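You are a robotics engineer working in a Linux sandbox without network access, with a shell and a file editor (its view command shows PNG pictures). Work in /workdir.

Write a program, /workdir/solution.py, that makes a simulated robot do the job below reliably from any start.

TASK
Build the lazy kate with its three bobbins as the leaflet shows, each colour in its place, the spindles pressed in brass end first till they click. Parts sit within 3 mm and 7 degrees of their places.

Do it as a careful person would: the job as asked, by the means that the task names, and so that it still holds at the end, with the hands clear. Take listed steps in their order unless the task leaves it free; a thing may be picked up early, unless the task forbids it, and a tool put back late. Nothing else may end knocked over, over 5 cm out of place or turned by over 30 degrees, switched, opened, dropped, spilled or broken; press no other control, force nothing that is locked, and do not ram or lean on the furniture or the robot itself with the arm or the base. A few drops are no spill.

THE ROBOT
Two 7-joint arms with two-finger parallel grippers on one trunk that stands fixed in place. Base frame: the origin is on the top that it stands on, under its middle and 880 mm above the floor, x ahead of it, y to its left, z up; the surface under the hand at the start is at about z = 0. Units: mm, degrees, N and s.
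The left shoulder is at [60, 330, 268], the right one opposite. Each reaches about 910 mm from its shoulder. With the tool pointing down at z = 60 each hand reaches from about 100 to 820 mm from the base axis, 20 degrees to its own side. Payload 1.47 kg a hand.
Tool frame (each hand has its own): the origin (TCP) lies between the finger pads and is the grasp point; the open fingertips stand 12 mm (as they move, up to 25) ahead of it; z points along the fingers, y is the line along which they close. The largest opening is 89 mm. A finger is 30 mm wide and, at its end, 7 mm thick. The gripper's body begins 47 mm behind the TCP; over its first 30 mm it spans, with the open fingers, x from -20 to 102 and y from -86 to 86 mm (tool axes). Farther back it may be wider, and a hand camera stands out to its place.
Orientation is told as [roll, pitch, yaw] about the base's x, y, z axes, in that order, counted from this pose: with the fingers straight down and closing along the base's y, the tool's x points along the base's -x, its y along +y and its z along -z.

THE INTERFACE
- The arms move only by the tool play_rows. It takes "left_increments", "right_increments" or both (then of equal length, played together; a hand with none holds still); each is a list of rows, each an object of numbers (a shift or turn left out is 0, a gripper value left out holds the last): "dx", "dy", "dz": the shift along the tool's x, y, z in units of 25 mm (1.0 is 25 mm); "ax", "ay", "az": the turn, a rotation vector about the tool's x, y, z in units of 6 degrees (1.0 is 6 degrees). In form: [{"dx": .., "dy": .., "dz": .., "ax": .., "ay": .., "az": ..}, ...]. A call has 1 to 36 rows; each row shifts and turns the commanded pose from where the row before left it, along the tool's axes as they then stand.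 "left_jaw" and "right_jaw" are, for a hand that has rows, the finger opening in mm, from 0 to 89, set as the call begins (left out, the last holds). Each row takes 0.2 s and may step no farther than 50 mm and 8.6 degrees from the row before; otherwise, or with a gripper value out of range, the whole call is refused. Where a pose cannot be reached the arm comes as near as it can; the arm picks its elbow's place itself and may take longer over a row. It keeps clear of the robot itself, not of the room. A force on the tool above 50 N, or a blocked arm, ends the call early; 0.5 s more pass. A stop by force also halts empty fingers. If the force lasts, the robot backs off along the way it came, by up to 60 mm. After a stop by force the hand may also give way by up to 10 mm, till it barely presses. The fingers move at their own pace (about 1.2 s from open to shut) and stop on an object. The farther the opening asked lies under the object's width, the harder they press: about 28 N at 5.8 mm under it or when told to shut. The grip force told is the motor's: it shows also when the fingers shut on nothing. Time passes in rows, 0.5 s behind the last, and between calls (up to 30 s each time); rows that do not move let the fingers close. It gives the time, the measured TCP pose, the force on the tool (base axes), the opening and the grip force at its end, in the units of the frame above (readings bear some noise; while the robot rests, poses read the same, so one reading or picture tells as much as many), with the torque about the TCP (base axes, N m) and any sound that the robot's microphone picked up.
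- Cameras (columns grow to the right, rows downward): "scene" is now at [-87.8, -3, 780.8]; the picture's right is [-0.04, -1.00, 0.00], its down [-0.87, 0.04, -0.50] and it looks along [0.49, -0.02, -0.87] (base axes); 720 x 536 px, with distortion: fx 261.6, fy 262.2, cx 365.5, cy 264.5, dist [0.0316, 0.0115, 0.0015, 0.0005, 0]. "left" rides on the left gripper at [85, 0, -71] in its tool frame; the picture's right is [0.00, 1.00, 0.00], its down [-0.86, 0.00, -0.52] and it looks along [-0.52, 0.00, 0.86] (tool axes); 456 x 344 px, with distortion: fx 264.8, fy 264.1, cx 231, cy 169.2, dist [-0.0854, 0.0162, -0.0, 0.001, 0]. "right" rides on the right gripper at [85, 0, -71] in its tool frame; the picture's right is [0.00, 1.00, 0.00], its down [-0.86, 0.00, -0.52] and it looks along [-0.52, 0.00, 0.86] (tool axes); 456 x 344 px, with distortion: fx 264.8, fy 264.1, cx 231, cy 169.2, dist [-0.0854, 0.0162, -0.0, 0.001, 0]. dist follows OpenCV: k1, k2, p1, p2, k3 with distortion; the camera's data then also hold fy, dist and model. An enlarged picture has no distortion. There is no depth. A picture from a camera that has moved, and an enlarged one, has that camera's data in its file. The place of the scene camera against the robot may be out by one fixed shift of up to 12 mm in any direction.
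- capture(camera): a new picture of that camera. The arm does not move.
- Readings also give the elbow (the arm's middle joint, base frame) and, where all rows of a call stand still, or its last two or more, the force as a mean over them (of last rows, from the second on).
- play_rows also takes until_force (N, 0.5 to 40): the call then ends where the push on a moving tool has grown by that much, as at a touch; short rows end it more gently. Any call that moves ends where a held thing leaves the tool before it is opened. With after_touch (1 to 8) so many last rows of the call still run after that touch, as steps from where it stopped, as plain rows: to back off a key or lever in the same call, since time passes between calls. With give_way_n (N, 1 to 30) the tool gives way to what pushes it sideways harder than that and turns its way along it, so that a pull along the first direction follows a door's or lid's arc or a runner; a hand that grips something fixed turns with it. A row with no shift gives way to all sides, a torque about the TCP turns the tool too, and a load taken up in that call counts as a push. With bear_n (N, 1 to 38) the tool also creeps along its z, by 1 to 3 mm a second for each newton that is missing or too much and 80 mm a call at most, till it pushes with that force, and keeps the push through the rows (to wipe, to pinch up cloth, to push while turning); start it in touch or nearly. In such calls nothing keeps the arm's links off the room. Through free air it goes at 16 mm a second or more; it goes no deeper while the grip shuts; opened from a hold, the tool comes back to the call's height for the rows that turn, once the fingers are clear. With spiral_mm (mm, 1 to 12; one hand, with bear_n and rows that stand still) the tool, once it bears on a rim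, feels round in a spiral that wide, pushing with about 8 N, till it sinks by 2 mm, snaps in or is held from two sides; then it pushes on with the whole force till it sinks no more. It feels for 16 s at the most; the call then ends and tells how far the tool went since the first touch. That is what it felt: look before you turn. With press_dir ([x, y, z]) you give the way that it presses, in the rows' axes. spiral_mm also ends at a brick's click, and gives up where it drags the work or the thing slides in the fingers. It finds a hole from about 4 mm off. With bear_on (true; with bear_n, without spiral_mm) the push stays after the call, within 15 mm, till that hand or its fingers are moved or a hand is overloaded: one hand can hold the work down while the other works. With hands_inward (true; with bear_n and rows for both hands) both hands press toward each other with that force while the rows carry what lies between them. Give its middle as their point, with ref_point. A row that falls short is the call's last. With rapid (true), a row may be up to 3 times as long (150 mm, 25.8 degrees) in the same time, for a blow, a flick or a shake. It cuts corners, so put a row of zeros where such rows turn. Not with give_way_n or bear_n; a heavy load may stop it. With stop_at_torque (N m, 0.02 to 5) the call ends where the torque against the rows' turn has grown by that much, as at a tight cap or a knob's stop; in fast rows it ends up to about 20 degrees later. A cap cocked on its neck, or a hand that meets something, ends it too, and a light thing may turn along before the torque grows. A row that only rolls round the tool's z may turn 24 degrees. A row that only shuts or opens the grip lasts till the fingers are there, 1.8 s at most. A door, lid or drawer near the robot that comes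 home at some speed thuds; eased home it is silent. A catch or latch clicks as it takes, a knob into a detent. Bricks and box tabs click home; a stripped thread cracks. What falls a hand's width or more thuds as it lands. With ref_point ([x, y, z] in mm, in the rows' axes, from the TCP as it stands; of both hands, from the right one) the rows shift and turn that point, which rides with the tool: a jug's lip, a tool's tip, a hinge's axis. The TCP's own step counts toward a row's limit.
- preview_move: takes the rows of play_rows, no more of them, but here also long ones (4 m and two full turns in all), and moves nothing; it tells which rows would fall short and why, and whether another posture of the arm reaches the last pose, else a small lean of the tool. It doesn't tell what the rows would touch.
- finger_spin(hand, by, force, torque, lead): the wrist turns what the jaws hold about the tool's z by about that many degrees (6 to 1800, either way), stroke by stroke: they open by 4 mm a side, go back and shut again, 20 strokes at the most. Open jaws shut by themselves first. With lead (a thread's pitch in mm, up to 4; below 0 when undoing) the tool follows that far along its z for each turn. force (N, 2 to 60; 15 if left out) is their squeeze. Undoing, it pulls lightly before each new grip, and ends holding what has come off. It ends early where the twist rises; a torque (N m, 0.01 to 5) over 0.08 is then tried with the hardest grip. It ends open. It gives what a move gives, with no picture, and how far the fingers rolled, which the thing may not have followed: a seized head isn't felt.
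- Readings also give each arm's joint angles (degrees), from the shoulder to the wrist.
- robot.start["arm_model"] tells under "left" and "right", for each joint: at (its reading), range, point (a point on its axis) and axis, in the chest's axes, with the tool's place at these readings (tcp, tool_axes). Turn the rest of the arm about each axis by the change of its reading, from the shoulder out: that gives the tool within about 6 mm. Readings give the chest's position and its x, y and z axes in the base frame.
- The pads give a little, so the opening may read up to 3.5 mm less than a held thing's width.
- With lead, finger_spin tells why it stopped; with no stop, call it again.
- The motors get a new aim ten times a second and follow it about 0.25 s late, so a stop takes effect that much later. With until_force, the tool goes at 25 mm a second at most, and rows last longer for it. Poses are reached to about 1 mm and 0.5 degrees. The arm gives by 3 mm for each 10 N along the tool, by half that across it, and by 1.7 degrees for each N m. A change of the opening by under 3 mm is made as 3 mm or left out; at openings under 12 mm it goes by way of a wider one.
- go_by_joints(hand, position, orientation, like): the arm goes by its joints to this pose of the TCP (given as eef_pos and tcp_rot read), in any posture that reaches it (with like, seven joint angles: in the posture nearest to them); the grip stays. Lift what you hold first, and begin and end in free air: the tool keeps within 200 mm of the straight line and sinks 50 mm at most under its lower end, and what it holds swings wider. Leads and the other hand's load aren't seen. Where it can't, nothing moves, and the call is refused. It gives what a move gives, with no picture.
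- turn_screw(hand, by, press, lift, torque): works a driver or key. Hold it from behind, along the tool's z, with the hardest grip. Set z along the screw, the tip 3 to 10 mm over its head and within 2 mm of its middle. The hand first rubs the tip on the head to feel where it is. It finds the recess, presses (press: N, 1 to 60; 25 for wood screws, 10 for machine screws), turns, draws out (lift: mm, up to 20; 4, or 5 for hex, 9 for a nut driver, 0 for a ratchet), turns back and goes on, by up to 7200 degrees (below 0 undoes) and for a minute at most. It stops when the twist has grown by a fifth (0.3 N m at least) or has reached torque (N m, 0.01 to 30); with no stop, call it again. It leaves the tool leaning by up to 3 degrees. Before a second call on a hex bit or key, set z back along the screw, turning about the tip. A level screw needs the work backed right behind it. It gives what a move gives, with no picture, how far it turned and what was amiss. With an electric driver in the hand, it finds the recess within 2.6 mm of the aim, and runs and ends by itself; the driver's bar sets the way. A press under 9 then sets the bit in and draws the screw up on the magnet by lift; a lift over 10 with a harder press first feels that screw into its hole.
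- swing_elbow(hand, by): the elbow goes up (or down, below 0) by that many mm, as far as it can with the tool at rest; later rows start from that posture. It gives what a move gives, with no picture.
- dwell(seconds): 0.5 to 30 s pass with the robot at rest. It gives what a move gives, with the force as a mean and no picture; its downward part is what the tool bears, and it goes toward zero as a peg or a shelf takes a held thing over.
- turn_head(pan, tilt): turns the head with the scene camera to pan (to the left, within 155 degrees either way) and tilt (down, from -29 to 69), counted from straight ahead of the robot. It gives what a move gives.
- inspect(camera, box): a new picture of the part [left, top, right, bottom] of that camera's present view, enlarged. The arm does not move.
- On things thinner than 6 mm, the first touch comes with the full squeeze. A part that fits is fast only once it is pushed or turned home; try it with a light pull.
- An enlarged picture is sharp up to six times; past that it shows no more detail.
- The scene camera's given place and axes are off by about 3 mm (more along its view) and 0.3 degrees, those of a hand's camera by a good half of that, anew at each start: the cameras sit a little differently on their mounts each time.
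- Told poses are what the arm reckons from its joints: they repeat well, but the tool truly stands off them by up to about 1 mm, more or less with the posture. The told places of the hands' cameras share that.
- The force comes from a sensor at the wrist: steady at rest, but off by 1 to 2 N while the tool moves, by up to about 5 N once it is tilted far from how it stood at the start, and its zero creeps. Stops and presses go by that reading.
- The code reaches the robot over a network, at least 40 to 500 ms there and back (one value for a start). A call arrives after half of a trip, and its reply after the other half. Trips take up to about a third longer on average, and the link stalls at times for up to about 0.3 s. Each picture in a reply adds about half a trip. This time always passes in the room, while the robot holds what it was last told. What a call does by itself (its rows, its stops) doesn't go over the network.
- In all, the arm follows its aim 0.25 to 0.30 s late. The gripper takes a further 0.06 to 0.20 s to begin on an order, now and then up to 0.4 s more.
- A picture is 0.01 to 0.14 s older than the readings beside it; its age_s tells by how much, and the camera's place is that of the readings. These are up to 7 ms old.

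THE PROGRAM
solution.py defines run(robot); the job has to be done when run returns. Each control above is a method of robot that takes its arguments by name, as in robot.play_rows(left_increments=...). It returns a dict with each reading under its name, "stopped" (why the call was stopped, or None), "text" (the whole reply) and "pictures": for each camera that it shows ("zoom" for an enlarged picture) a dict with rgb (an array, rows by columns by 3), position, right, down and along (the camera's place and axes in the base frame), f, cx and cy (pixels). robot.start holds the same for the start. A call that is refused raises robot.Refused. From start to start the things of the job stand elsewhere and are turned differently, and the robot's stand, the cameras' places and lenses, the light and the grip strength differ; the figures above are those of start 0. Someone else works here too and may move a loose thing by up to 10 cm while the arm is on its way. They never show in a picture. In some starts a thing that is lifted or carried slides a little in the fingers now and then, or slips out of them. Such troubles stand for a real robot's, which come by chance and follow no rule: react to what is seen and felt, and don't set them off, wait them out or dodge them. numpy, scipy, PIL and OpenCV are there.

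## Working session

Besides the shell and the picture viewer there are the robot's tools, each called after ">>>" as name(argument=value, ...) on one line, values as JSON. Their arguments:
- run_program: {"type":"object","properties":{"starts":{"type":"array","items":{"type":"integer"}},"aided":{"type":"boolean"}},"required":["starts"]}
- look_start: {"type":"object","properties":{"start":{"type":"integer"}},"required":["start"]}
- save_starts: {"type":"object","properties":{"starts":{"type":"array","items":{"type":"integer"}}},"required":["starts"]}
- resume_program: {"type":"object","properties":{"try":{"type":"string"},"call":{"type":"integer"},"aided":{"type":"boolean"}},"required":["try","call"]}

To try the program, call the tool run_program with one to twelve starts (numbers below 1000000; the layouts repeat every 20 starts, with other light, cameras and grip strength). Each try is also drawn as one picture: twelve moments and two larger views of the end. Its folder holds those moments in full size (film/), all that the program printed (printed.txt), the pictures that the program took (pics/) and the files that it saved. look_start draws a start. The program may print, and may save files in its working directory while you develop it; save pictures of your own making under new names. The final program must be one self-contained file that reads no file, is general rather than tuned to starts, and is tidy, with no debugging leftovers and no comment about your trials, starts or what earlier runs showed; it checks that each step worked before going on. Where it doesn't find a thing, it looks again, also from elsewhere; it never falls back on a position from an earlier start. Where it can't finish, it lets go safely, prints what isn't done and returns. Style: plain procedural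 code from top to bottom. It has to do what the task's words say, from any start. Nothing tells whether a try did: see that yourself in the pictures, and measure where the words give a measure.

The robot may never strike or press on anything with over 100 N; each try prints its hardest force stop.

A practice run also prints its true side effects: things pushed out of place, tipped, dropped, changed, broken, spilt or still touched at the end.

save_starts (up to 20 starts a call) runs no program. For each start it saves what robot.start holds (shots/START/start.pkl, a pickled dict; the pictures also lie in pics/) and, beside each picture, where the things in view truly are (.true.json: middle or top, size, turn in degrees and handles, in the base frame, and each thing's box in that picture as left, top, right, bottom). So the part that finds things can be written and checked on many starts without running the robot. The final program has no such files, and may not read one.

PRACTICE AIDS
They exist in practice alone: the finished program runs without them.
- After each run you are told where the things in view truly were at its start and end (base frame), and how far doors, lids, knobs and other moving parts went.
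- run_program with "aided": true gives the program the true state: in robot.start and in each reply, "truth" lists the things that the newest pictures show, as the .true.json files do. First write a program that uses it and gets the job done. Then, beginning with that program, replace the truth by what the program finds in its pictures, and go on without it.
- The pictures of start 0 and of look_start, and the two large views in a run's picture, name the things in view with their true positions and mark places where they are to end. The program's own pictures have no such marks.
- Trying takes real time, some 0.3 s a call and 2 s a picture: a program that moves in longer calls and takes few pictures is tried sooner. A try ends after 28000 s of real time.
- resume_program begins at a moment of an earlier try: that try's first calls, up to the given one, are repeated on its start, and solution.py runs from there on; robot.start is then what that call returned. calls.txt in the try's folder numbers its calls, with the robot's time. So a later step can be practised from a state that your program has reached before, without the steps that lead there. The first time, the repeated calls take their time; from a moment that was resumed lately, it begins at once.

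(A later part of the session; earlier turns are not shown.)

```bash
cd /workdir && ls && wc -l dev/p[1-5].py dev/hook.py
```

```text
dev
dump.py
dump.txt
m1.png
m2.png
mk.sh
mont.py
pics
runs
shots
solution.py
start0
  161 dev/p1.py
  168 dev/p2.py
  292 dev/p3.py
  209 dev/p4.py
  576 dev/p5.py
   70 dev/hook.py
 1476 total
```

```bash
cd /workdir && cat dev/p1.py dev/p2.py
```

```text
"""Builds the lazy kate with its three bobbins as the leaflet shows.

The head camera finds the fixtures, the loose parts and the leaflet's colour order.
The hand cameras fit each part's edges before it is taken, while it is held and after
it is put on. Units are mm, degrees and N; a pose is a pair (position, rotation).
"""
import cv2
import numpy as np
from scipy.spatial.transform import Rotation

EYE = np.eye(3)
UP = EYE[2]
NOISE = np.random.default_rng(0).normal(size=(12, 900, 6))
STATE = {}


# ---------------------------------------------------------------- poses

def turn(axis, degrees):
    return Rotation.from_rotvec(np.multiply(axis, degrees), degrees=True).as_matrix()


def unit(v):
    return v / (np.linalg.norm(v, axis=-1, keepdims=True) + 1e-9)


def compose(a, b):
    return a[0] + a[1] @ b[0], a[1] @ b[1]


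def invert(a):
    return -a[1].T @ a[0], a[1].T


def apply(pose, points):
    return pose[0] + np.asarray(points, float) @ pose[1].T


def raised(pose, by):
    return pose[0] + UP * by, pose[1]


def angle(a, b):
    return np.degrees(np.arccos(np.clip(unit(a) @ unit(b), -1, 1)))


def grid(*axes):
    return np.stack(np.meshgrid(*axes, indexing="ij"), -1).reshape(-1, len(axes)).astype(float)


def span(low, high, step):
    return np.linspace(low, high, int(np.ceil(abs(high - low) / step)) + 1)


# ---------------------------------------------------------------- shapes
# A shape lies about its middle with z up as it is built in. It holds its edges
# (points with tangents), points on its skin, and what tells inside from outside.

def circle(radius, middle, u=EYE[0], v=EYE[1]):
    a = np.linspace(0, 2 * np.pi, int(12 + 1.3 * radius), endpoint=False)[:, None]
    return np.hstack([middle + radius * (np.cos(a) * u + np.sin(a) * v), np.cos(a) * v - np.sin(a) * u])


def line(a, b, step=4):
    a, b = np.array(a, float), np.array(b, float)
    count = max(int(np.linalg.norm(b - a) / step), 3)
    points = a + (b - a) * (np.arange(count)[:, None] + 0.5) / count
    return np.hstack([points, np.tile(unit(b - a), (count, 1))])


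def frame_lines(x, y, z, corner=0, step=4, at=(0, 0, 0)):
    sides = [line([s * x, corner - y, z], [s * x, y - corner, z], step) for s in (-1, 1)]
    sides += [line([corner - x, s * y, z], [x - corner, s * y, z], step) for s in (-1, 1)]
    return np.vstack(sides) + np.r_[at, 0, 0, 0]


def block_skin(low, high, step):
    points = grid(*[span(a, b, step) for a, b in zip(low, high)])
    return points[((points == low) | (points == high)).any(1)]


def lathe(outline, rims, walls=(), ball=None):
    """A turned part: its outline (r, z), the corners that show as rims, its straight walls."""
    outline = np.array(outline, float)
    section = np.zeros((1700, 400), np.uint8)
    cv2.fillPoly(section, [np.round(outline * 10 + (0, 850)).astype(np.int32)], 1)
    skin = []
    for a, b in zip(outline, np.roll(outline, -1, 0)):
        for r, z in np.linspace(a, b, int(np.linalg.norm(b - a) / 4) + 1, endpoint=False):
            skin += [(r * np.cos(t), r * np.sin(t), z) for t in span(0, 2 * np.pi, 4 / (r + 1))[1:]]
    return dict(edges=np.vstack([circle(r, UP * z) for r, z in rims]), skin=np.array(skin), walls=walls, ball=ball,
                section=cv2.erode(section, np.ones((7, 7), np.uint8)), half=outline[:, 1].max(), step=4)


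def block(x, y, low, high, edges, step=4):
    skin = block_skin([-x, -y, low], [x, y, high], step)
    return dict(edges=np.vstack(edges), skin=skin, walls=(), ball=None, box=([-x, -y, low], [x, y, high]),
                half=-low, step=step)


def make_shapes():
    pad = [(5.8, -4), (15.9, -4), (15.9, 4), (5.8, 4), (4.4, 2.6), (4.4, -2.6)]
    pulley = [(5.8, -8), (28, -8), (28, -4), (24, 0), (28, 4), (28, 8), (12.6, 8), (11.2, 6.6), (11.2, 3),
              (4.4, 3), (4.4, -6.6)]
    disc = [(12.6, -5.5), (28, -5.5), (28, 2.5), (25, 5.5), (4.4, 5.5), (4.4, 0.9), (5.8, -0.5), (11.2, -0.5),
            (11.2, -4.1)]
    core = [(5.8, -40), (10.9, -40), (10.9, 40), (5.8, 40), (4.4, 38.6), (4.4, -38.6)]
    knob = [(0, -13.5), (7.8, -13.5)] + [(12 * np.cos(a), 1.5 + 12 * np.sin(a)) for a in np.radians(span(-50, 90, 14))]
    spindle = [(0, -78), (4, -78), (4, 50), (3, 50), (3, 76.5), (1.5, 78), (0, 78)]
    shapes = dict(
        pad=lathe(pad, pad[:4], [(15.9, -4, 4)]),
        pulley=lathe(pulley, pulley[:3] + pulley[4:7] + pulley[8:10], [(28, -8, -4), (28, 4, 8)]),
        disc=lathe(disc, disc[:5] + disc[6:8], [(28, -5.5, 2.5)]),
        core=lathe(core, core, [(10.9, -40, 40)]),
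        knob=lathe(knob, [(7.8, -13.5), (4.4, -13.5)], [(7.8, -13.5, -8)], ball=(1.5, 12)),
        spindle=lathe(spindle, [(4, -78), (4, -58), (4, 50), (3, 76.5)], [(4, -78, 50), (3, 50, 76.5)]),
        bar=block(12, 105, -5, 5, [frame_lines(12, 105, z, 5) for z in (-5, 5)]
                  + [circle(3.5, [0, y, z]) for y in (-85, 0, 85) for z in (-5, 5)]),
        post=block(7, 10, -58.5, 31.5, [frame_lines(7, 10, z, 0, 2) for z in (-58.5, 31.5)]
                   + [line([x, y, -58], [x, y, 31]) for x in (-7, 7) for y in (-10, 10)]
                   + [circle(r, UP * 45, EYE[1], UP) for r in (9.7, 13.5)]),
        base=block(62.7, 125, -13, 13, [frame_lines(62.7, 125, 13, 12, 10), frame_lines(7.2, 10.2, 13, 0, 2, MORTISE)]
                   + [circle(4.3, hole + UP * 13) for hole in HOLES], 6),
        rack=block(15, 97.5, -10, 10, [frame_lines(15, 97.5, z, 4, 5) for z in (-10, 10)]),
        board=block(149, 439, -6, 6, [frame_lines(149, 439, 6, 0, 14)], 30),
        leaflet=block(148.5, 210, -0.5, 0.5, [frame_lines(148.5, 210, 0.5, 0, 8)], 10))
    shapes["post"]["skin"] = np.vstack([shapes["post"]["skin"], circle(13.5, UP * 45, EYE[1], UP)[:, :3]])
    for shape in shapes.values():
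        shape["size"] = np.linalg.norm(shape["skin"], axis=1).max()
    return shapes


HOLES = np.array([[20, 85, 0], [20, 0, 0], [20, -85, 0]])  # in the base, from left to right
MORTISE = np.array([-43.2, 0, 0])
SHAPES = make_shapes()


def is_inside(shape, points):
    if "box" in shape:
        return ((points > np.add(shape["box"][0], 0.3)) & (points < np.add(shape["box"][1], -0.3))).all(-1)
    column = np.clip(np.hypot(points[..., 0], points[..., 1]) * 10, 0, 399).astype(int)
    return shape["section"][np.clip(points[..., 2] * 10 + 850, 0, 1699).astype(int), column] > 0


def seen_edges(shape, eye):
    """The shape's edges and outlines that show from the point eye (in its own frame)."""
    edges = [shape["edges"]]
    for radius, low, high in shape["walls"]:
        side = np.arccos(min(radius / (np.hypot(*eye[:2]) + 1e-6), 1))
        for a in np.arctan2(eye[1], eye[0]) + np.array([-side, side]):
            x, y = radius * np.cos(a), radius * np.sin(a)
            edges.append(line([x, y, low], [x, y, high], 3))
    if shape["ball"]:
        middle, radius = UP * shape["ball"][0], shape["ball"][1]
        way, near = unit(eye - middle), radius / np.linalg.norm(eye - middle)
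        u = unit(np.cross(way, [0.31, 0.95, 0.02]))
        rim = circle(radius * np.sqrt(1 - near ** 2), middle + way * radius * near, u, np.cross(way, u))
        edges += [rim[rim[:, 2] > -7.5]] * 2
    edges = np.vstack(edges)
    rays = edges[:, None, :3] + unit(eye - edges[:, :3])[:, None] * np.geomspace(0.6, 90, 40)[:, None]
    return edges[~is_inside(shape, rays).any(1)]


# ---------------------------------------------------------------- pictures
# Colours as log red/green, log blue/green and log brightness, against the board's grey.

COLOURS = dict(
    board=[(0, 0, 0.1), (0, 0, -0.4)],
    table=[(-0.38, -0.08, 0.22), (-0.22, -0.06, 0.45), (-0.44, -0.09, -0.1)],
    cream=[(0.08, -0.16, 0.5), (0.08, -0.17, 0.1)],
    paper=[(0.02, -0.05, 0.45)],
    wood=[(0.23, -0.33, 0.2), (0.27, -0.42, -0.1)],
    walnut=[(0.37, -0.33, -0.3), (0.27, -0.2, -0.15), (0.35, -0.3, -0.8)],
    orange=[(0.5, -0.52, 0.2), (0.62, -0.7, -0.2)],
    brass=[(0.3, -0.85, -0.1)],
    purple=[(0.35, 0.48, 0), (0.4, 0.5, -0.5), (0.2, 0.3, 0.2)],
    teal=[(-0.58, -0.02, -0.05), (-0.85, -0.04, -0.5), (-0.42, 0, -0.2)],
    black=[(0, 0, -1.3)])
SWATCHES = np.array([c for tones in COLOURS.values() for c in tones], np.float32)
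SWATCH_NAMES = np.array([name for name, tones in COLOURS.items() for _ in tones])


def log_colour(rgb):
    r, g, b = cv2.split(np.log(rgb.astype(np.float32) + 8))
    return cv2.merge([r - g, b - g, (r + g + b) / 3])


def make_view(picture, pose, camera):
    """A picture with its camera, and maps of how clearly an edge runs in which direction."""
    lens = np.array([[picture["f"], 0, picture["cx"]], [0, picture["f"], picture["cy"]], [0, 0, 1]])
    image = cv2.GaussianBlur(picture["rgb"].astype(np.float32), (0, 0), 1)
    weighted = log_colour(image + 12) * np.float32([1.5, 1.5, 1])
    gx, gy = cv2.Sobel(weighted, -1, 1, 0, scale=1 / 8), cv2.Sobel(weighted, -1, 0, 1, scale=1 / 8)
    xx, yy, xy = (gx * gx).sum(2), (gy * gy).sum(2), (gx * gy).sum(2)
    level = cv2.dilate(xx + yy, np.ones((5, 5), np.uint8)) + 6 * np.median(xx + yy) + 0.006 ** 2
    return dict(camera=camera, told=pose, lens=lens, colour=log_colour(image),
                edges={0: cv2.merge([(xx - yy) / level, 2 * xy / level])})


def camera_pose(view):
    position, axes = compose(view["told"], STATE["mount_error"][view["camera"]])
    return position + STATE["bias"][view["camera"]], axes


def project(view, points):
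    position, axes = invert(camera_pose(view))
    u, v, depth = cv2.split(cv2.transform(np.float32(points).reshape(1, -1, 3), view["lens"] @ np.c_[axes, position]))
    depth = np.maximum(depth, 1)
    return cv2.merge([u / depth, v / depth]).reshape(*np.shape(points)[:-1], 2)


def on_level(view, pixels, z):
    """Where the rays of these pixels meet the height z."""
    position, axes = camera_pose(view)
    rays = np.c_[pixels, np.ones(len(pixels))] @ np.linalg.inv(view["lens"]).T @ axes.T
    return position + rays * ((z - position[2]) / np.minimum(rays[:, 2], -1e-3))[:, None]


def pixels_per_mm(view, point):
    return view["lens"][0, 0] / np.linalg.norm(point - camera_pose(view)[0])


def sample(image, pixels):
    return cv2.remap(image, np.float32(pixels), None, cv2.INTER_LINEAR)


def in_picture(view, pixels):
    height, width = view["colour"].shape[:2]
    u, v = pixels[..., 0], pixels[..., 1]
    return (u > 1) & (v > 1) & (u < width - 2) & (v < height - 5)


def set_grey(view):
    """Takes the grey of the board, which fills most of the room before the robot, as the camera's neutral colour."""
    pixels = grid(*[range(0, size, 4) for size in view["colour"].shape[1::-1]])
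    colour = view["colour"][pixels[:, 1].astype(int), pixels[:, 0].astype(int)]
    near = (abs(on_level(view, pixels, 0)[:, :2] - (330, 0)) < (170, 450)).all(1) & (colour[:, 2] > 3.8)
    STATE["grey"][view["camera"]] = np.median(colour[near & (abs(colour[:, :2] - (-0.04, 0)) < 0.2).all(1)], 0)


def colour_mask(view, *names):
    if "swatch" not in view:
        colour = (view["colour"] - STATE["grey"][view["camera"]]).astype(np.float32)
        weights = np.float32([1, 1, 0.08])
        view["swatch"] = np.argmin([((colour - s) ** 2) @ weights for s in SWATCHES], 0)
    return np.isin(SWATCH_NAMES, names)[view["swatch"]].astype(np.float32)


def silhouettes(view, things, grow=2):
    mask = np.zeros(view["colour"].shape[:2], np.uint8)
    for thing in things:
        pixels = project(view, apply(thing["pose"], SHAPES[thing["kind"]]["skin"]))
        hull = cv2.convexHull(np.clip(pixels, -3000, 3000).round().astype(np.int32))
        cv2.fillPoly(mask, [hull], 1)
        cv2.polylines(mask, [hull], True, 1, 1 + int(2 * grow * pixels_per_mm(view, thing["pose"][0])))
    return mask > 0


# ---------------------------------------------------------------- fitting shapes to pictures

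USUAL_EDGES = {kind: len(seen_edges(shape, np.array([250, 150, 500]))) for kind, shape in SHAPES.items()}


def template(view, kind, pose):
    """The points of a shape's visible edges, with the direction that each has in the picture."""
    edges = seen_edges(SHAPES[kind], apply(invert(pose), camera_pose(view)[0]))
    pixels = project(view, apply(pose, edges[:, :3]))
    along = project(view, apply(pose, edges[:, :3] + 0.1 * edges[:, 3:])) - pixels
    double = 2 * np.arctan2(along[:, 1], along[:, 0])
    return edges[:, :3], -np.float32(np.c_[np.cos(double), np.sin(double)]), in_picture(view, pixels)


def edge_score(view, points, directions, blur):
    """How well each column of points lies on edges of these directions, from -1 to 1."""
    level = int(np.clip(np.log2(max(blur * pixels_per_mm(view, points[0, 0]), 0.5)) + 1, 0, 5))
    if level not in view["edges"]:
        sigma = 2.0 ** (level - 1)
        view["edges"][level] = cv2.GaussianBlur(view["edges"][0], (0, 0), sigma) * np.hypot(1, sigma / 1.3)
    seen = sample(view["edges"][level], project(view, points))
    return (directions[:, 0] @ seen[..., 0] + directions[:, 1] @ seen[..., 1]) / len(points)


def placed_points(positions, rotations, points):
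    """Each point (rows) under each pose (columns)."""
    poses = np.dstack([np.broadcast_to(rotations, (len(positions), 3, 3)), positions]).reshape(-1, 4)
    return (np.float32(np.c_[points, np.ones(len(points))]) @ np.float32(poses.T)).reshape(len(points), -1, 3)


def fit(views, kind, pose, spread, axes=EYE, resting=False, stiffness=0.0):
    """The pose near this one that lies best on the pictures' edges, and its score.

    spread is how far it may be off along and about the given axes. A resting thing
    takes its height from what it lies on.
    """
    shape, spread = SHAPES[kind], np.array(spread, float)
    free = spread > 0
    count = (120, 120, 150, 300, 500, 700, 900)[free.sum()]
    mean, root, best = np.zeros(6), np.diag(spread), pose
    for noise in NOISE:
        trials = mean + noise[:count] @ root.T
        trials[0] = mean
        rotations = Rotation.from_rotvec(trials[:, 3:] @ axes.T, degrees=True).as_matrix() @ pose[1]
        positions = pose[0] + trials[:, :3] @ axes.T
        if resting:
            positions[:, 2] = resting_height(kind, positions, rotations, not spread[3:5].any())
        best = positions[0], rotations[0]
        scatter = (positions + rotations @ shape["skin"][0]).std(0).max()
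        if scatter < 0.04:
            break
        score = -stiffness * (trials[:, free] ** 2 / spread[free] ** 2).sum(1)
        for view in views:
            points, directions, shown = template(view, kind, best)
            if shown.sum() > 10:
                points = placed_points(positions, rotations, points[shown])
                score = score + edge_score(view, points, directions[shown], max(0.4 * scatter, 0.12)) / len(views)
        elite = trials[np.argsort(score)[-count // 12:]]
        mean = elite.mean(0)
        values, vectors = np.linalg.eigh(1.3 * np.cov(elite.T) + 0.06 * root @ root.T)
        root = vectors * np.sqrt(np.maximum(values, 0))
    return best, np.mean([match(view, kind, best) for view in views])


def match(view, kind, pose):
    """How well a shape lies on a picture's edges; a pose that explains more of them counts for more."""
    points, directions, shown = template(view, kind, pose)
    if shown.sum() <= 10:
        return 0.0
    score = edge_score(view, apply(pose, points[shown])[:, None], directions[shown], 0.25)[0]
    return score * min(shown.sum() / USUAL_EDGES[kind], 1.3) ** 0.45
```

```bash
cd /workdir && cat dev/p3.py dev/p4.py
```

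```text
# ---------------------------------------------------------------- the room as a map of heights
# A thing is a dict with its kind, colour and pose.

CELL = 2
CORNER = (-100, -900)
CELLS = (500, 900)
BOARD_TOP = 12


def all_things():
    """Everything known that stands on the board or the table."""
    return [thing for kind, thing in STATE["fixtures"].items() if kind != "board"] + STATE["built"] + STATE["loose"]


def cells_of(points):
    return tuple(np.clip((points[..., i] - CORNER[i]) / CELL + 0.5, 0, CELLS[i] - 1).astype(np.int32) for i in (0, 1))


def spread_out(heights, by):
    disc = cv2.getStructuringElement(cv2.MORPH_ELLIPSE, (2 * int(abs(by) / CELL) + 1,) * 2)
    return cv2.dilate(heights, disc) if by > 0 else cv2.erode(heights, disc)


def height_map(things):
    heights = np.zeros(CELLS, np.float32)
    for thing in things:
        points = apply(thing["pose"], SHAPES[thing["kind"]]["skin"])
        layer, outline = np.zeros(CELLS, np.float32), np.zeros(CELLS, np.uint8)
        index = cells_of(points)
        np.maximum.at(layer, index, points[:, 2])
        cv2.fillPoly(outline, [cv2.convexHull(np.c_[index[1], index[0]].astype(np.int32))], 1)
        size = int(SHAPES[thing["kind"]]["step"] / CELL) + 3 | 1
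        heights = np.maximum(heights, cv2.dilate(layer, np.ones((size, size), np.uint8)) * outline)
    return heights


def lay_floor():
    """The heights that loose parts can lie on."""
    tops = [thing for kind, thing in STATE["fixtures"].items() if kind != "leaflet"]
    STATE["floor"] = spread_out(height_map(tops), -2)


def resting_height(kind, positions, rotations, level):
    """How high a shape's middle lies in each pose: borne by its middle if level, else by any of its skin."""
    skin = SHAPES[kind]["skin"]
    points = placed_points(positions * 0, rotations, skin[::len(skin) // 160 * 2 + 1])
    return (STATE["floor"][cells_of(np.float32(positions) + points * (0.3 if level else 1))] - points[..., 2]).max(0)


def edging(view):
    """The board's wooden edging in a picture."""
    band = np.zeros(view["colour"].shape[:2], np.uint8)
    if "board" in STATE["fixtures"]:
        pose = STATE["fixtures"]["board"]["pose"]
        for points in (apply(pose, SHAPES["board"]["edges"][:, :3] - UP * depth) for depth in (0, 9)):
            outline = cv2.convexHull(np.clip(project(view, points), -3000, 3000).astype(np.int32))
            cv2.polylines(band, [outline], True, 1, int(14 * pixels_per_mm(view, pose[0])) + 1)
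    return band > 0


def map_clutter(views):
    """How high unknown things may stand on each spot: up to where the ground shows behind them."""
    spots = np.c_[grid(range(CELLS[0]), range(CELLS[1])) * CELL + CORNER, STATE["floor"].ravel()]
    heights = np.full(len(spots), np.inf)
    for view in views:
        strange = (colour_mask(view, "board", "table") == 0) & ~silhouettes(view, all_things(), 3) & ~edging(view)
        strange = cv2.morphologyEx(np.float32(strange), cv2.MORPH_OPEN, np.ones((3, 3)))
        strange = cv2.morphologyEx(strange, cv2.MORPH_CLOSE, np.ones((7, 7)))
        index = np.flatnonzero(in_picture(view, project(view, spots)))
        own, rise = np.full(len(spots), np.inf), 0
        while len(index) and rise < 150:
            own[index] = rise
            u, v = np.clip(project(view, spots[index] + UP * rise), 0, np.array(strange.shape[::-1]) - 1).astype(int).T
            index, rise = index[strange[v, u] > 0], rise + 5
        heights = np.minimum(heights, own)
    heights = np.where(np.isfinite(heights) & (heights > 10), spots[:, 2] + heights - 5, 0)
    STATE["clutter"] = heights.reshape(CELLS).astype(np.float32)


# ---------------------------------------------------------------- finding things

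def attitudes(tilts, headings, spins=(0,)):
    """Rotations that lean a shape by each tilt toward each heading."""
    return [turn(UP, heading) @ turn(EYE[1], tilt) @ turn(UP, spin)
            for tilt in tilts for heading in headings for spin in spins]


def around(step, end=360):
    return range(0, end, step)


KNOB_TILT = 75  # of a knob that lies on its ball and neck
SQUARE = attitudes([0], range(-15, 16, 3))
FLAT = attitudes([0], [0]) + attitudes([22], around(45))
STEEP = attitudes([45], around(30)) + attitudes([68, 90], around(20))
OVERTURNED = attitudes([135, 158], around(30)) + attitudes([112], around(20))
WORK_AREA = np.array([[70, -720], [640, 720]])
# For each kind: its colours (None: its own), its usual and its rarer ways of lying, the step of
# the search, and how far its middle may be from the nearest spot of its colour.
LOOKS = dict(
    base=(["walnut"], SQUARE, [], 6, 0),
    board=(["board"], SQUARE, [], 12, 0),
    rack=(["wood"], SQUARE, [], 5, 6),
    leaflet=(["paper", "board", "cream"], attitudes([-61], range(-15, 16, 3)), [], 8, 30),
    spindle=(["brass", "wood", "orange"], attitudes([90], around(3)), attitudes([75, 105], around(3)), 3, 3),
    pad=(["cream", "paper"], FLAT, STEEP, 2.5, 6),
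    pulley=(None, FLAT + attitudes([180], [0]), STEEP + OVERTURNED, 3, 6),
    core=(None, FLAT[:1] + attitudes([90], around(8, 180)), attitudes([45, 70], around(10)), 3, 3),
    disc=(None, FLAT + attitudes([180], [0]), STEEP + OVERTURNED, 3, 6),
    bar=(["walnut"], attitudes([0], around(3, 180)), attitudes([10, 25], around(4), [90]), 4, 5),
    knob=(["wood"], FLAT[:1] + attitudes([KNOB_TILT], around(30)), [], 2.5, 0),
    post=(["wood"], attitudes([90], around(6), (0, 90)),
          attitudes([0], around(20, 180)) + attitudes([72, 108], around(8)), 4, 3))


def colour_points(kind):
    """Points of a shape that show its colour."""
    skin = SHAPES[kind]["skin"]
    skin = skin[skin[:, 2] < dict(spindle=-59, post=31).get(kind, np.inf)]
    middle = skin.mean(0)
    return middle + 0.85 * (skin[::len(skin) // 80 * 2 + 1] - middle)


def colour_share(mask, view, points):
    pixels = project(view, points)
    return sample(mask, pixels).sum(0) / np.maximum(in_picture(view, pixels).sum(0), 0.6 * len(points))


def quality(view, thing):
    """How well a thing shows in a picture where it is believed to be, from 0 to about 1."""
    if thing.get("racked"):
        return match(view, thing["kind"], thing["pose"])
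    mask = colour_mask(view, *(LOOKS[thing["kind"]][0] or [thing["colour"]]))
    share = colour_share(mask, view, apply(thing["pose"], colour_points(thing["kind"]))[:, None])[0]
    return match(view, thing["kind"], thing["pose"]) * min(1, 0.2 + share / 0.7)


def rough_guesses(view, kind, colour, known, rotations, area=WORK_AREA):
    """Tries the kind in each rotation on every unexplained spot of its colour; the best come first."""
    names, _, _, step, reach = LOOKS[kind]
    mask = colour_mask(view, *(names or [colour]))
    scale = pixels_per_mm(view, on_level(view, np.array([mask.shape[::-1]]) / 2, 0)[0])
    spots = mask * ~silhouettes(view, known, 1) * ~(edging(view) & (names is not None))
    spots = cv2.morphologyEx(spots, cv2.MORPH_OPEN, np.ones((int(3 * scale) + 1,) * 2))
    spots = cv2.dilate(spots, np.ones((int(2 * reach * scale) + 1,) * 2))
    pixels = grid(*[np.arange(0, size, step * scale) for size in mask.shape[::-1]])
    pixels = pixels[spots[pixels[:, 1].astype(int), pixels[:, 0].astype(int)] > 0]
    ground = on_level(view, pixels, 130 if kind == "leaflet" else 20)[:, :2]
    inside = ((ground > area[0]) & (ground < area[1])).all(1)
    pixels, patches = pixels[inside], (ground[inside] // (30 * step)) @ (1000, 1)
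    tinted, guesses = colour_points(kind), []
    for patch in np.unique(patches):
        seeds = pixels[patches == patch]
        for rotation in rotations:
            anchor = rotation @ tinted.mean(0)
            positions = on_level(view, seeds, 20) - anchor
            for _ in range(2):
                positions[:, 2] = resting_height(kind, positions, rotation, is_level(kind, rotation))
                positions = on_level(view, seeds, positions[:, 2] + anchor[2]) - anchor
            share = colour_share(mask, view, placed_points(positions, rotation, tinted))
            if share.max() < 0.35:
                continue
            keep = np.argsort(-share)[:np.clip((share > share.max() - 0.25).sum(), 1, 300)]
            points, directions, shown = template(view, kind, (positions[keep[0]], rotation))
            if shown.sum() > 10:
                points = placed_points(positions[keep], rotation, points)
                score = edge_score(view, points, directions, 0.6 * step) * np.minimum(1, 0.2 + share[keep] / 0.7)
                guesses.append((score.max(), (positions[keep[score.argmax()]], rotation)))
    return sorted(guesses, key=lambda guess: -guess[0])


def is_level(kind, rotation):
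    """Whether a thing stands or lies as it would on a flat top."""
    if "box" in SHAPES[kind]:
        return abs(rotation[2]).max() > 0.9999
    return min(abs(angle(rotation[:, 2], UP) - tilt) for tilt in (0, KNOB_TILT if kind == "knob" else 90, 180)) < 0.5


def settle(view, thing, slack):
    """A thing fitted on what it lies on: as on a flat top or, if that fits clearly better, leaning."""
    kind, pose = thing["kind"], thing["pose"]
    size = SHAPES[kind]["size"]
    swing = 0 if abs(pose[1][2, 2]) > 0.9999 and "box" not in SHAPES[kind] else 60 * slack / size
    options = []
    if is_level(kind, pose[1]):
        pose, _ = fit([view], kind, pose, [slack, slack, 0, 0, 0, swing], resting=True)
        options.append(dict(thing, pose=pose, quality=quality(view, dict(thing, pose=pose))))
    if not options or 0.15 < options[0]["quality"] < 0.6:
        lean = min(300 / size, 8)
        pose, _ = fit([view], kind, pose, [slack, slack, 0, lean, lean, swing], resting=True)
        options.append(dict(thing, pose=pose, quality=quality(view, dict(thing, pose=pose)) - 0.06))
    best = max(options, key=lambda option: option["quality"])
    return dict(best, quality=best["quality"] - 0.05 * (best["pose"][1][2, 2] < -0.5))


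def candidates(view, kind, colour, known, count, rare=False, area=WORK_AREA):
    """The best guesses for so many things of a kind, each fitted."""
    tried = []
    for score, pose in rough_guesses(view, kind, colour, known, LOOKS[kind][2 if rare else 1], area):
        near = [other for other in tried if np.linalg.norm(other[0] - pose[0]) < 25]
        if score > 0.12 and len(near) < 3 and len(tried) < 3 + 3 * count:
            tried.append(pose)
    return [settle(view, dict(kind=kind, colour=colour, pose=pose), 0.7 * LOOKS[kind][3]) for pose in tried]


def overlap(a, b):
    """Whether two things would take up the same room."""
    if np.linalg.norm(a["pose"][0] - b["pose"][0]) > SHAPES[a["kind"]]["size"] + SHAPES[b["kind"]]["size"]:
        return False
    return any(is_inside(SHAPES[one["kind"]], apply(compose(invert(one["pose"]), other["pose"]),
                                                    0.8 * SHAPES[other["kind"]]["skin"])).mean() > 0.1
               for one, other in ((a, b), (b, a)))


def missing_parts():
    """The (kind, colour) pairs of the parts that are neither built in nor known to lie somewhere."""
    missing = list(STATE["parts"])
    for thing in STATE["built"] + STATE["loose"]:
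        missing.remove((thing["kind"], thing["colour"]))
    return missing


def find_parts(views, area=WORK_AREA):
    """Adds to the loose parts those of the missing ones that the pictures show."""
    for rare, least in ((False, 0.45), (False, 0.3), (True, 0.3)):
        found, missing = [], missing_parts()
        for kind, colour in sorted(set(missing), key=str):
            alike = ["leaflet"] + dict(bar=[] if rare else ["base"]).get(kind, ["rack"])
            known = STATE["built"] + STATE["loose"] + STATE["mistaken"] + [STATE["fixtures"][name] for name in alike]
            for view in views:
                found += candidates(view, kind, colour, known, missing.count((kind, colour)), rare, area)
        for thing in sorted(found, key=lambda one: -one["quality"]):
            if thing["quality"] > least and (thing["kind"], thing["colour"]) in missing_parts():
                if not any(overlap(thing, other) for other in all_things() + STATE["mistaken"]):
                    STATE["loose"].append(thing)


def find_racked(views):
    """Adds those of the missing spindles, and the post, that stand in the rack."""
    rack = STATE["fixtures"]["rack"]["pose"]
    for kind in ("post", "spindle"):
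        slots = apply(rack, [[0, y, SHAPES[kind]["half"] - 6] for y in span(-90, 90, 1.5)])
        scores = np.zeros((len(views), len(slots)))
        for row, view in zip(scores, views):
            for part in np.array_split(np.arange(len(slots)), 6):
                points, directions, _ = template(view, kind, (slots[part].mean(0), rack[1]))
                row[part] = edge_score(view, placed_points(slots[part], rack[1], points), directions, 1)
        for _ in range(missing_parts().count((kind, None))):
            for thing in STATE["loose"] + STATE["mistaken"]:
                scores[:, np.linalg.norm(slots - thing["pose"][0], axis=1) < 36] = -1
            view, slot = np.unravel_index(scores.argmax(), scores.shape)
            pose, score = fit([views[view]], kind, (slots[slot], rack[1]), [0.7, 1, 0, 0.5, 0, 0], rack[1], stiffness=0.005)
            if score > 0.25:
                STATE["loose"].append(dict(kind=kind, colour=None, pose=pose, quality=score, racked=True))


def find_fixtures(view):
    """Finds the base, the board under it, the rack and the leaflet behind them; tells whether all are there."""
    fixtures = STATE["fixtures"] = {}
    STATE["floor"] = np.full(CELLS, BOARD_TOP, np.float32)
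    area = WORK_AREA
    for kind in ("base", "board", "rack", "leaflet"):
        step, found = LOOKS[kind][3], []
        if kind == "board":
            base = fixtures["base"]["pose"]
            guesses = [(apply(base, [x, 0, -19]), base[1]) for x in (60, 75, 90)]
        else:
            guesses = [pose for _, pose in rough_guesses(view, kind, None, all_things(), LOOKS[kind][1], area)[:4]]
        for pose in guesses:
            spread = np.array([step, step, 0, 0, 0, 1.5])
            pose, _ = fit([view], kind, pose, spread, resting=kind == "leaflet")
            pose, _ = fit([view], kind, pose, spread / 4, resting=kind == "leaflet")
            found.append(dict(kind=kind, colour=None, pose=pose))
        fixtures[kind] = max(found, key=lambda thing: quality(view, thing), default=None)
        if not found or quality(view, fixtures[kind]) < 0.15:
            return False
        if kind == "rack":
            lay_floor()
            area = fixtures["board"]["pose"][0][:2] + np.array([[170, -450], [350, 450]])
    return True


def colour_order(view):
    """The bobbins' colours from left to right in the leaflet's picture of the finished kate."""
    panel = grid(span(-140, -72, 1), span(-45, 85, 1), [0.5])
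    pixels = project(view, apply(STATE["fixtures"]["leaflet"]["pose"], panel))[None]
    weights = {colour: sample(colour_mask(view, colour), pixels)[0] for colour in ("teal", "orange", "purple")}
    if min(weight.sum() for weight in weights.values()) < 15:
        return None
    return sorted(weights, key=lambda colour: -np.median(panel[weights[colour] > 0.5, 1]))


# ---------------------------------------------------------------- the robot

SIDES = dict(left=1, right=-1)
OTHER = dict(left="right", right="left")
FINGERS_DOWN = np.diag([-1.0, 1, -1])
PARKING = dict(left=([330, 400, 340], [47, -44, -37, 128, -25, 90, -161]),
               right=([330, -400, 340], [55, -45, -50, 128, -33, 90, -161]))


class Mishap(Exception):
    """A step didn't work; the text tells what was seen or felt."""


def ask(control, **arguments):
    reply = getattr(STATE["robot"], control)(**arguments)
    if "left_eef_pos" in reply:
        STATE["reading"] = reply
    STATE["heard"] += "".join(row for row in reply["text"].splitlines() if row.startswith("heard"))
    return reply


def reading(hand, name):
    return np.array(STATE["reading"][f"{hand}_{name}"], float)


def tool_rotation(roll, pitch, yaw):
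    return Rotation.from_euler("xyz", [roll, pitch, yaw], degrees=True).as_matrix() @ FINGERS_DOWN


def tool_pose(hand):
    return reading(hand, "eef_pos") + STATE["bias"][hand], tool_rotation(*reading(hand, "tcp_rot"))


def picture_pose(picture):
    axes = np.array([picture["right"], picture["down"], picture["along"]]).T
    return np.array(picture["position"], float), Rotation.from_matrix(axes).as_matrix()


def note_camera(camera):
    """Notes a camera's lens, and its place on its hand or in the room."""
    picture = ask("capture", camera=camera)["pictures"][camera]
    pose = picture_pose(picture)
    STATE["cameras"][camera] = dict(
        f=picture["f"], middle=np.array([picture["cx"], picture["cy"]]), size=np.array(picture["rgb"].shape[1::-1]),
        pose=compose(invert(tool_pose(camera)), pose) if camera in SIDES else pose)


def look(camera, points=None, margin=0):
    """A view of these points with a margin around them, or of all that the camera sees."""
    data = STATE["cameras"][camera]
    low, high = np.zeros(2), data["size"]
    if points is not None:
        seen = apply(invert(compose(tool_pose(camera), data["pose"]) if camera in SIDES else data["pose"]), points)
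        depth = np.maximum(seen[:, 2:], 40)
        pixels, border = data["middle"] + data["f"] * seen[:, :2] / depth, data["f"] * margin / depth
        low, high = np.clip((pixels - border).min(0), 0, high), np.clip((pixels + border).max(0), 0, high)
        size = data["size"] * max(((high - low) / data["size"]).max(), 0.17)
        low = np.clip((low + high - size) / 2, 0, data["size"] - size)
        high = low + size
    picture = ask("inspect", camera=camera, box=[int(round(value)) for value in (*low, *high)])["pictures"]["zoom"]
    return make_view(picture, picture_pose(picture), camera)


def lean_and_yaw(hand, rotation):
    """A tool's lean from upright, as a rotation vector, and its yaw within what the wrist can turn."""
    lean = unit(np.cross(UP, -rotation[:, 2])) * angle(UP, -rotation[:, 2])
    level = turn(lean, -1) @ rotation @ FINGERS_DOWN
    middle = 135 * SIDES[hand]
    return lean, middle + (np.degrees(np.arctan2(level[1, 0], level[0, 0])) - middle + 180) % 360 - 180


def way(hand, start, goal, step):
    """Poses that lead from start to goal, easing in and out, with the longest step as given; gently up and down."""
    (lean, yaw), (end_lean, end_yaw) = lean_and_yaw(hand, start[1]), lean_and_yaw(hand, goal[1])
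    turning = np.linalg.norm(end_lean - lean) + abs(end_yaw - yaw)
    length = np.linalg.norm(goal[0] - start[0])
    if np.linalg.norm((goal[0] - start[0])[:2]) < 0.3 * length:
        step *= 0.55
    count = int(max(1.4 * length / step, turning / 8.3)) + 1
    return [(start[0] + (goal[0] - start[0]) * (t - 0.4 * np.sin(2 * np.pi * t) / (2 * np.pi)),
             turn(lean + (end_lean - lean) * t, 1) @ tool_rotation(0, 0, yaw + (end_yaw - yaw) * t))
            for t in np.arange(1, count + 1) / count]


def rows_along(start, poses):
    steps = [compose(invert(a), b) for a, b in zip([start] + poses, poses)]
    values = [np.r_[shift / 25, Rotation.from_matrix(twist).as_rotvec(degrees=True) / 6] for shift, twist in steps]
    return [dict(zip(("dx", "dy", "dz", "ax", "ay", "az"), row.tolist())) for row in values]


def follow(hand, poses, opening=None, **options):
    """Plays the poses; tells whether the hand went through them without being stopped."""
    if opening is not None:
        options[f"{hand}_jaw"] = float(opening)
    for first in range(0, len(poses), 36):
        part = poses[first:first + 36]
        stopped = ask("play_rows", **{f"{hand}_increments": rows_along(STATE["aim"][hand], part)}, **options)["stopped"]
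        STATE["aim"][hand] = tool_pose(hand) if stopped else part[-1]
        held = STATE["held"][hand]
        if held and ("left the tool" in (stopped or "") or reading(hand, "width") < held["width"] - 6):
            STATE["held"][hand], STATE["aim"][hand] = None, tool_pose(hand)
            raise Mishap(f"the {held['kind']} slipped out of the fingers")
        if stopped:
            return False
    return True


def move(hand, *poses, opening=None, step=45, tolerance=2.0):
    """Moves through free air by way of these poses, and corrects what is left of the way."""
    STATE["parked"][hand] = False
    for _ in range(4):
        corners = [STATE["aim"][hand], *poses]
        if not follow(hand, [pose for a, b in zip(corners, poses) for pose in way(hand, a, b, step)], opening):
            raise Mishap(f"the {hand} hand was stopped on its way")
        shift, twist = compose(invert(poses[-1]), tool_pose(hand))
        error = max(np.linalg.norm(shift), 80 * Rotation.from_matrix(twist).magnitude())
        if error < tolerance:
            return
        STATE["aim"][hand], poses = tool_pose(hand), poses[-1:]
    if error > 4:
        raise Mishap(f"the {hand} hand didn't reach its place")


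def feel_to(hand, goal, force):
    """Goes slowly and straight to the goal, or till it touches something; tells how much of the way is left."""
    start = STATE["aim"][hand]
    count = int(np.linalg.norm(goal[0] - start[0]) / 5) + 1
    follow(hand, [(position, goal[1]) for position in np.linspace(start[0], goal[0], count + 1)[1:]], until_force=force)
    return (goal[0] - tool_pose(hand)[0]) @ unit(goal[0] - start[0])


def set_fingers(hand, opening):
    follow(hand, [STATE["aim"][hand]], np.clip(opening, 0, 89))


def let_go(hand):
    STATE["held"][hand] = None
    set_fingers(hand, reading(hand, "width") + 12)


def in_reach(hand, *poses):
    corners = [STATE["aim"][hand], *poses]
    path = [pose for a, b in zip(corners, poses) for pose in way(hand, a, b, 200)[::-4][::-1]]
    return "fall short" not in ask("preview_move", **{f"{hand}_increments": rows_along(corners[0], path)})["text"]


# ---------------------------------------------------------------- keeping clear

def fingertips(opening):
    """How far the fingertips stand ahead of the TCP at this opening."""
    return np.sqrt(55 ** 2 - (opening / 2 - 8.9) ** 2) - 30


def gripper_points(opening, width):
    """Points on a gripper and its wrist, with the room that the fingers sweep from this opening to that width."""
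    tip, knuckle = fingertips(opening), 53 + 0.38 * opening
    outline = np.array([(width / 2 + 4, fingertips(width)), (opening / 2 + 7, tip), (opening / 2 + 15, tip - 13),
                        (opening / 2 + 15, tip - 42), (knuckle, tip - 64), (knuckle, -85), (52, -120)])
    profile = np.vstack([np.linspace(a, b, 6) for a, b in zip(outline, outline[1:])])
    fingers = [(x, side * y, z) for x in span(-15, 15, 5) for side in (-1, 1) for y, z in profile]
    blocks = [((-20, -52, -110), (27, 52, -47), 6), ((-55, -13, -118), (-29, 13, -76), 8),
              ((27, -20, -110), (70, 20, -75), 10), ((70, -24, -85), (102, 24, -50), 8),
              ((-42, -42, -300), (42, 42, -120), 14)]
    return np.vstack([fingers] + [block_skin(*sizes) for sizes in blocks])


def hand_points(hand):
    """The gripper and what it holds, in the tool's frame."""
    held = STATE["held"][hand]
    if not held:
        return gripper_points(reading(hand, "width"), 0)
    return np.vstack([gripper_points(held["width"], held["width"]), apply(held["grip"], SHAPES[held["kind"]]["skin"])])


def known_heights(without=None):
    return np.maximum(STATE["floor"], height_map([thing for thing in all_things() if thing is not without]))


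def lifts(points, poses, *height_maps):
    """For each map, how far each pose has to be raised for these points of the tool to clear it."""
    placed = placed_points(np.array([pose[0] for pose in poses]), np.array([pose[1] for pose in poses]), points)
    index = cells_of(placed)
    return [(heights[index] - placed[..., 2]).max(0) for heights in height_maps]


def route(hand, goal):
    """Corners of a way up, across above everything, and down to the goal."""
    start = STATE["aim"][hand]
    heights = spread_out(np.maximum(np.maximum(known_heights(), STATE["clutter"]), 85), 14)
    across = [(position * (1, 1, 0), rotation) for position, rotation in [start] + way(hand, start, goal, 12)]
    height = lifts(hand_points(hand), across, heights)[0].max() + 15
    return [raised(pose, height - pose[0][2]) for pose in (start, goal) if pose[0][2] < height] + [goal]


def park(hand):
    """Takes an empty hand up and aside, into a posture from which it reaches well."""
    if STATE["parked"][hand]:
        return
    position, joints = PARKING[hand]
    if STATE["aim"][hand][0][2] < 290:
        move(hand, raised(STATE["aim"][hand], 295 - STATE["aim"][hand][0][2]), tolerance=np.inf)
    try:
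        ask("go_by_joints", hand=hand, position=position, orientation=[0, 0, 0], like=joints)
        STATE["aim"][hand] = tool_pose(hand)
    except STATE["robot"].Refused:
        move(hand, (np.array(position, float), FINGERS_DOWN), tolerance=np.inf)
    STATE["parked"][hand] = True
```

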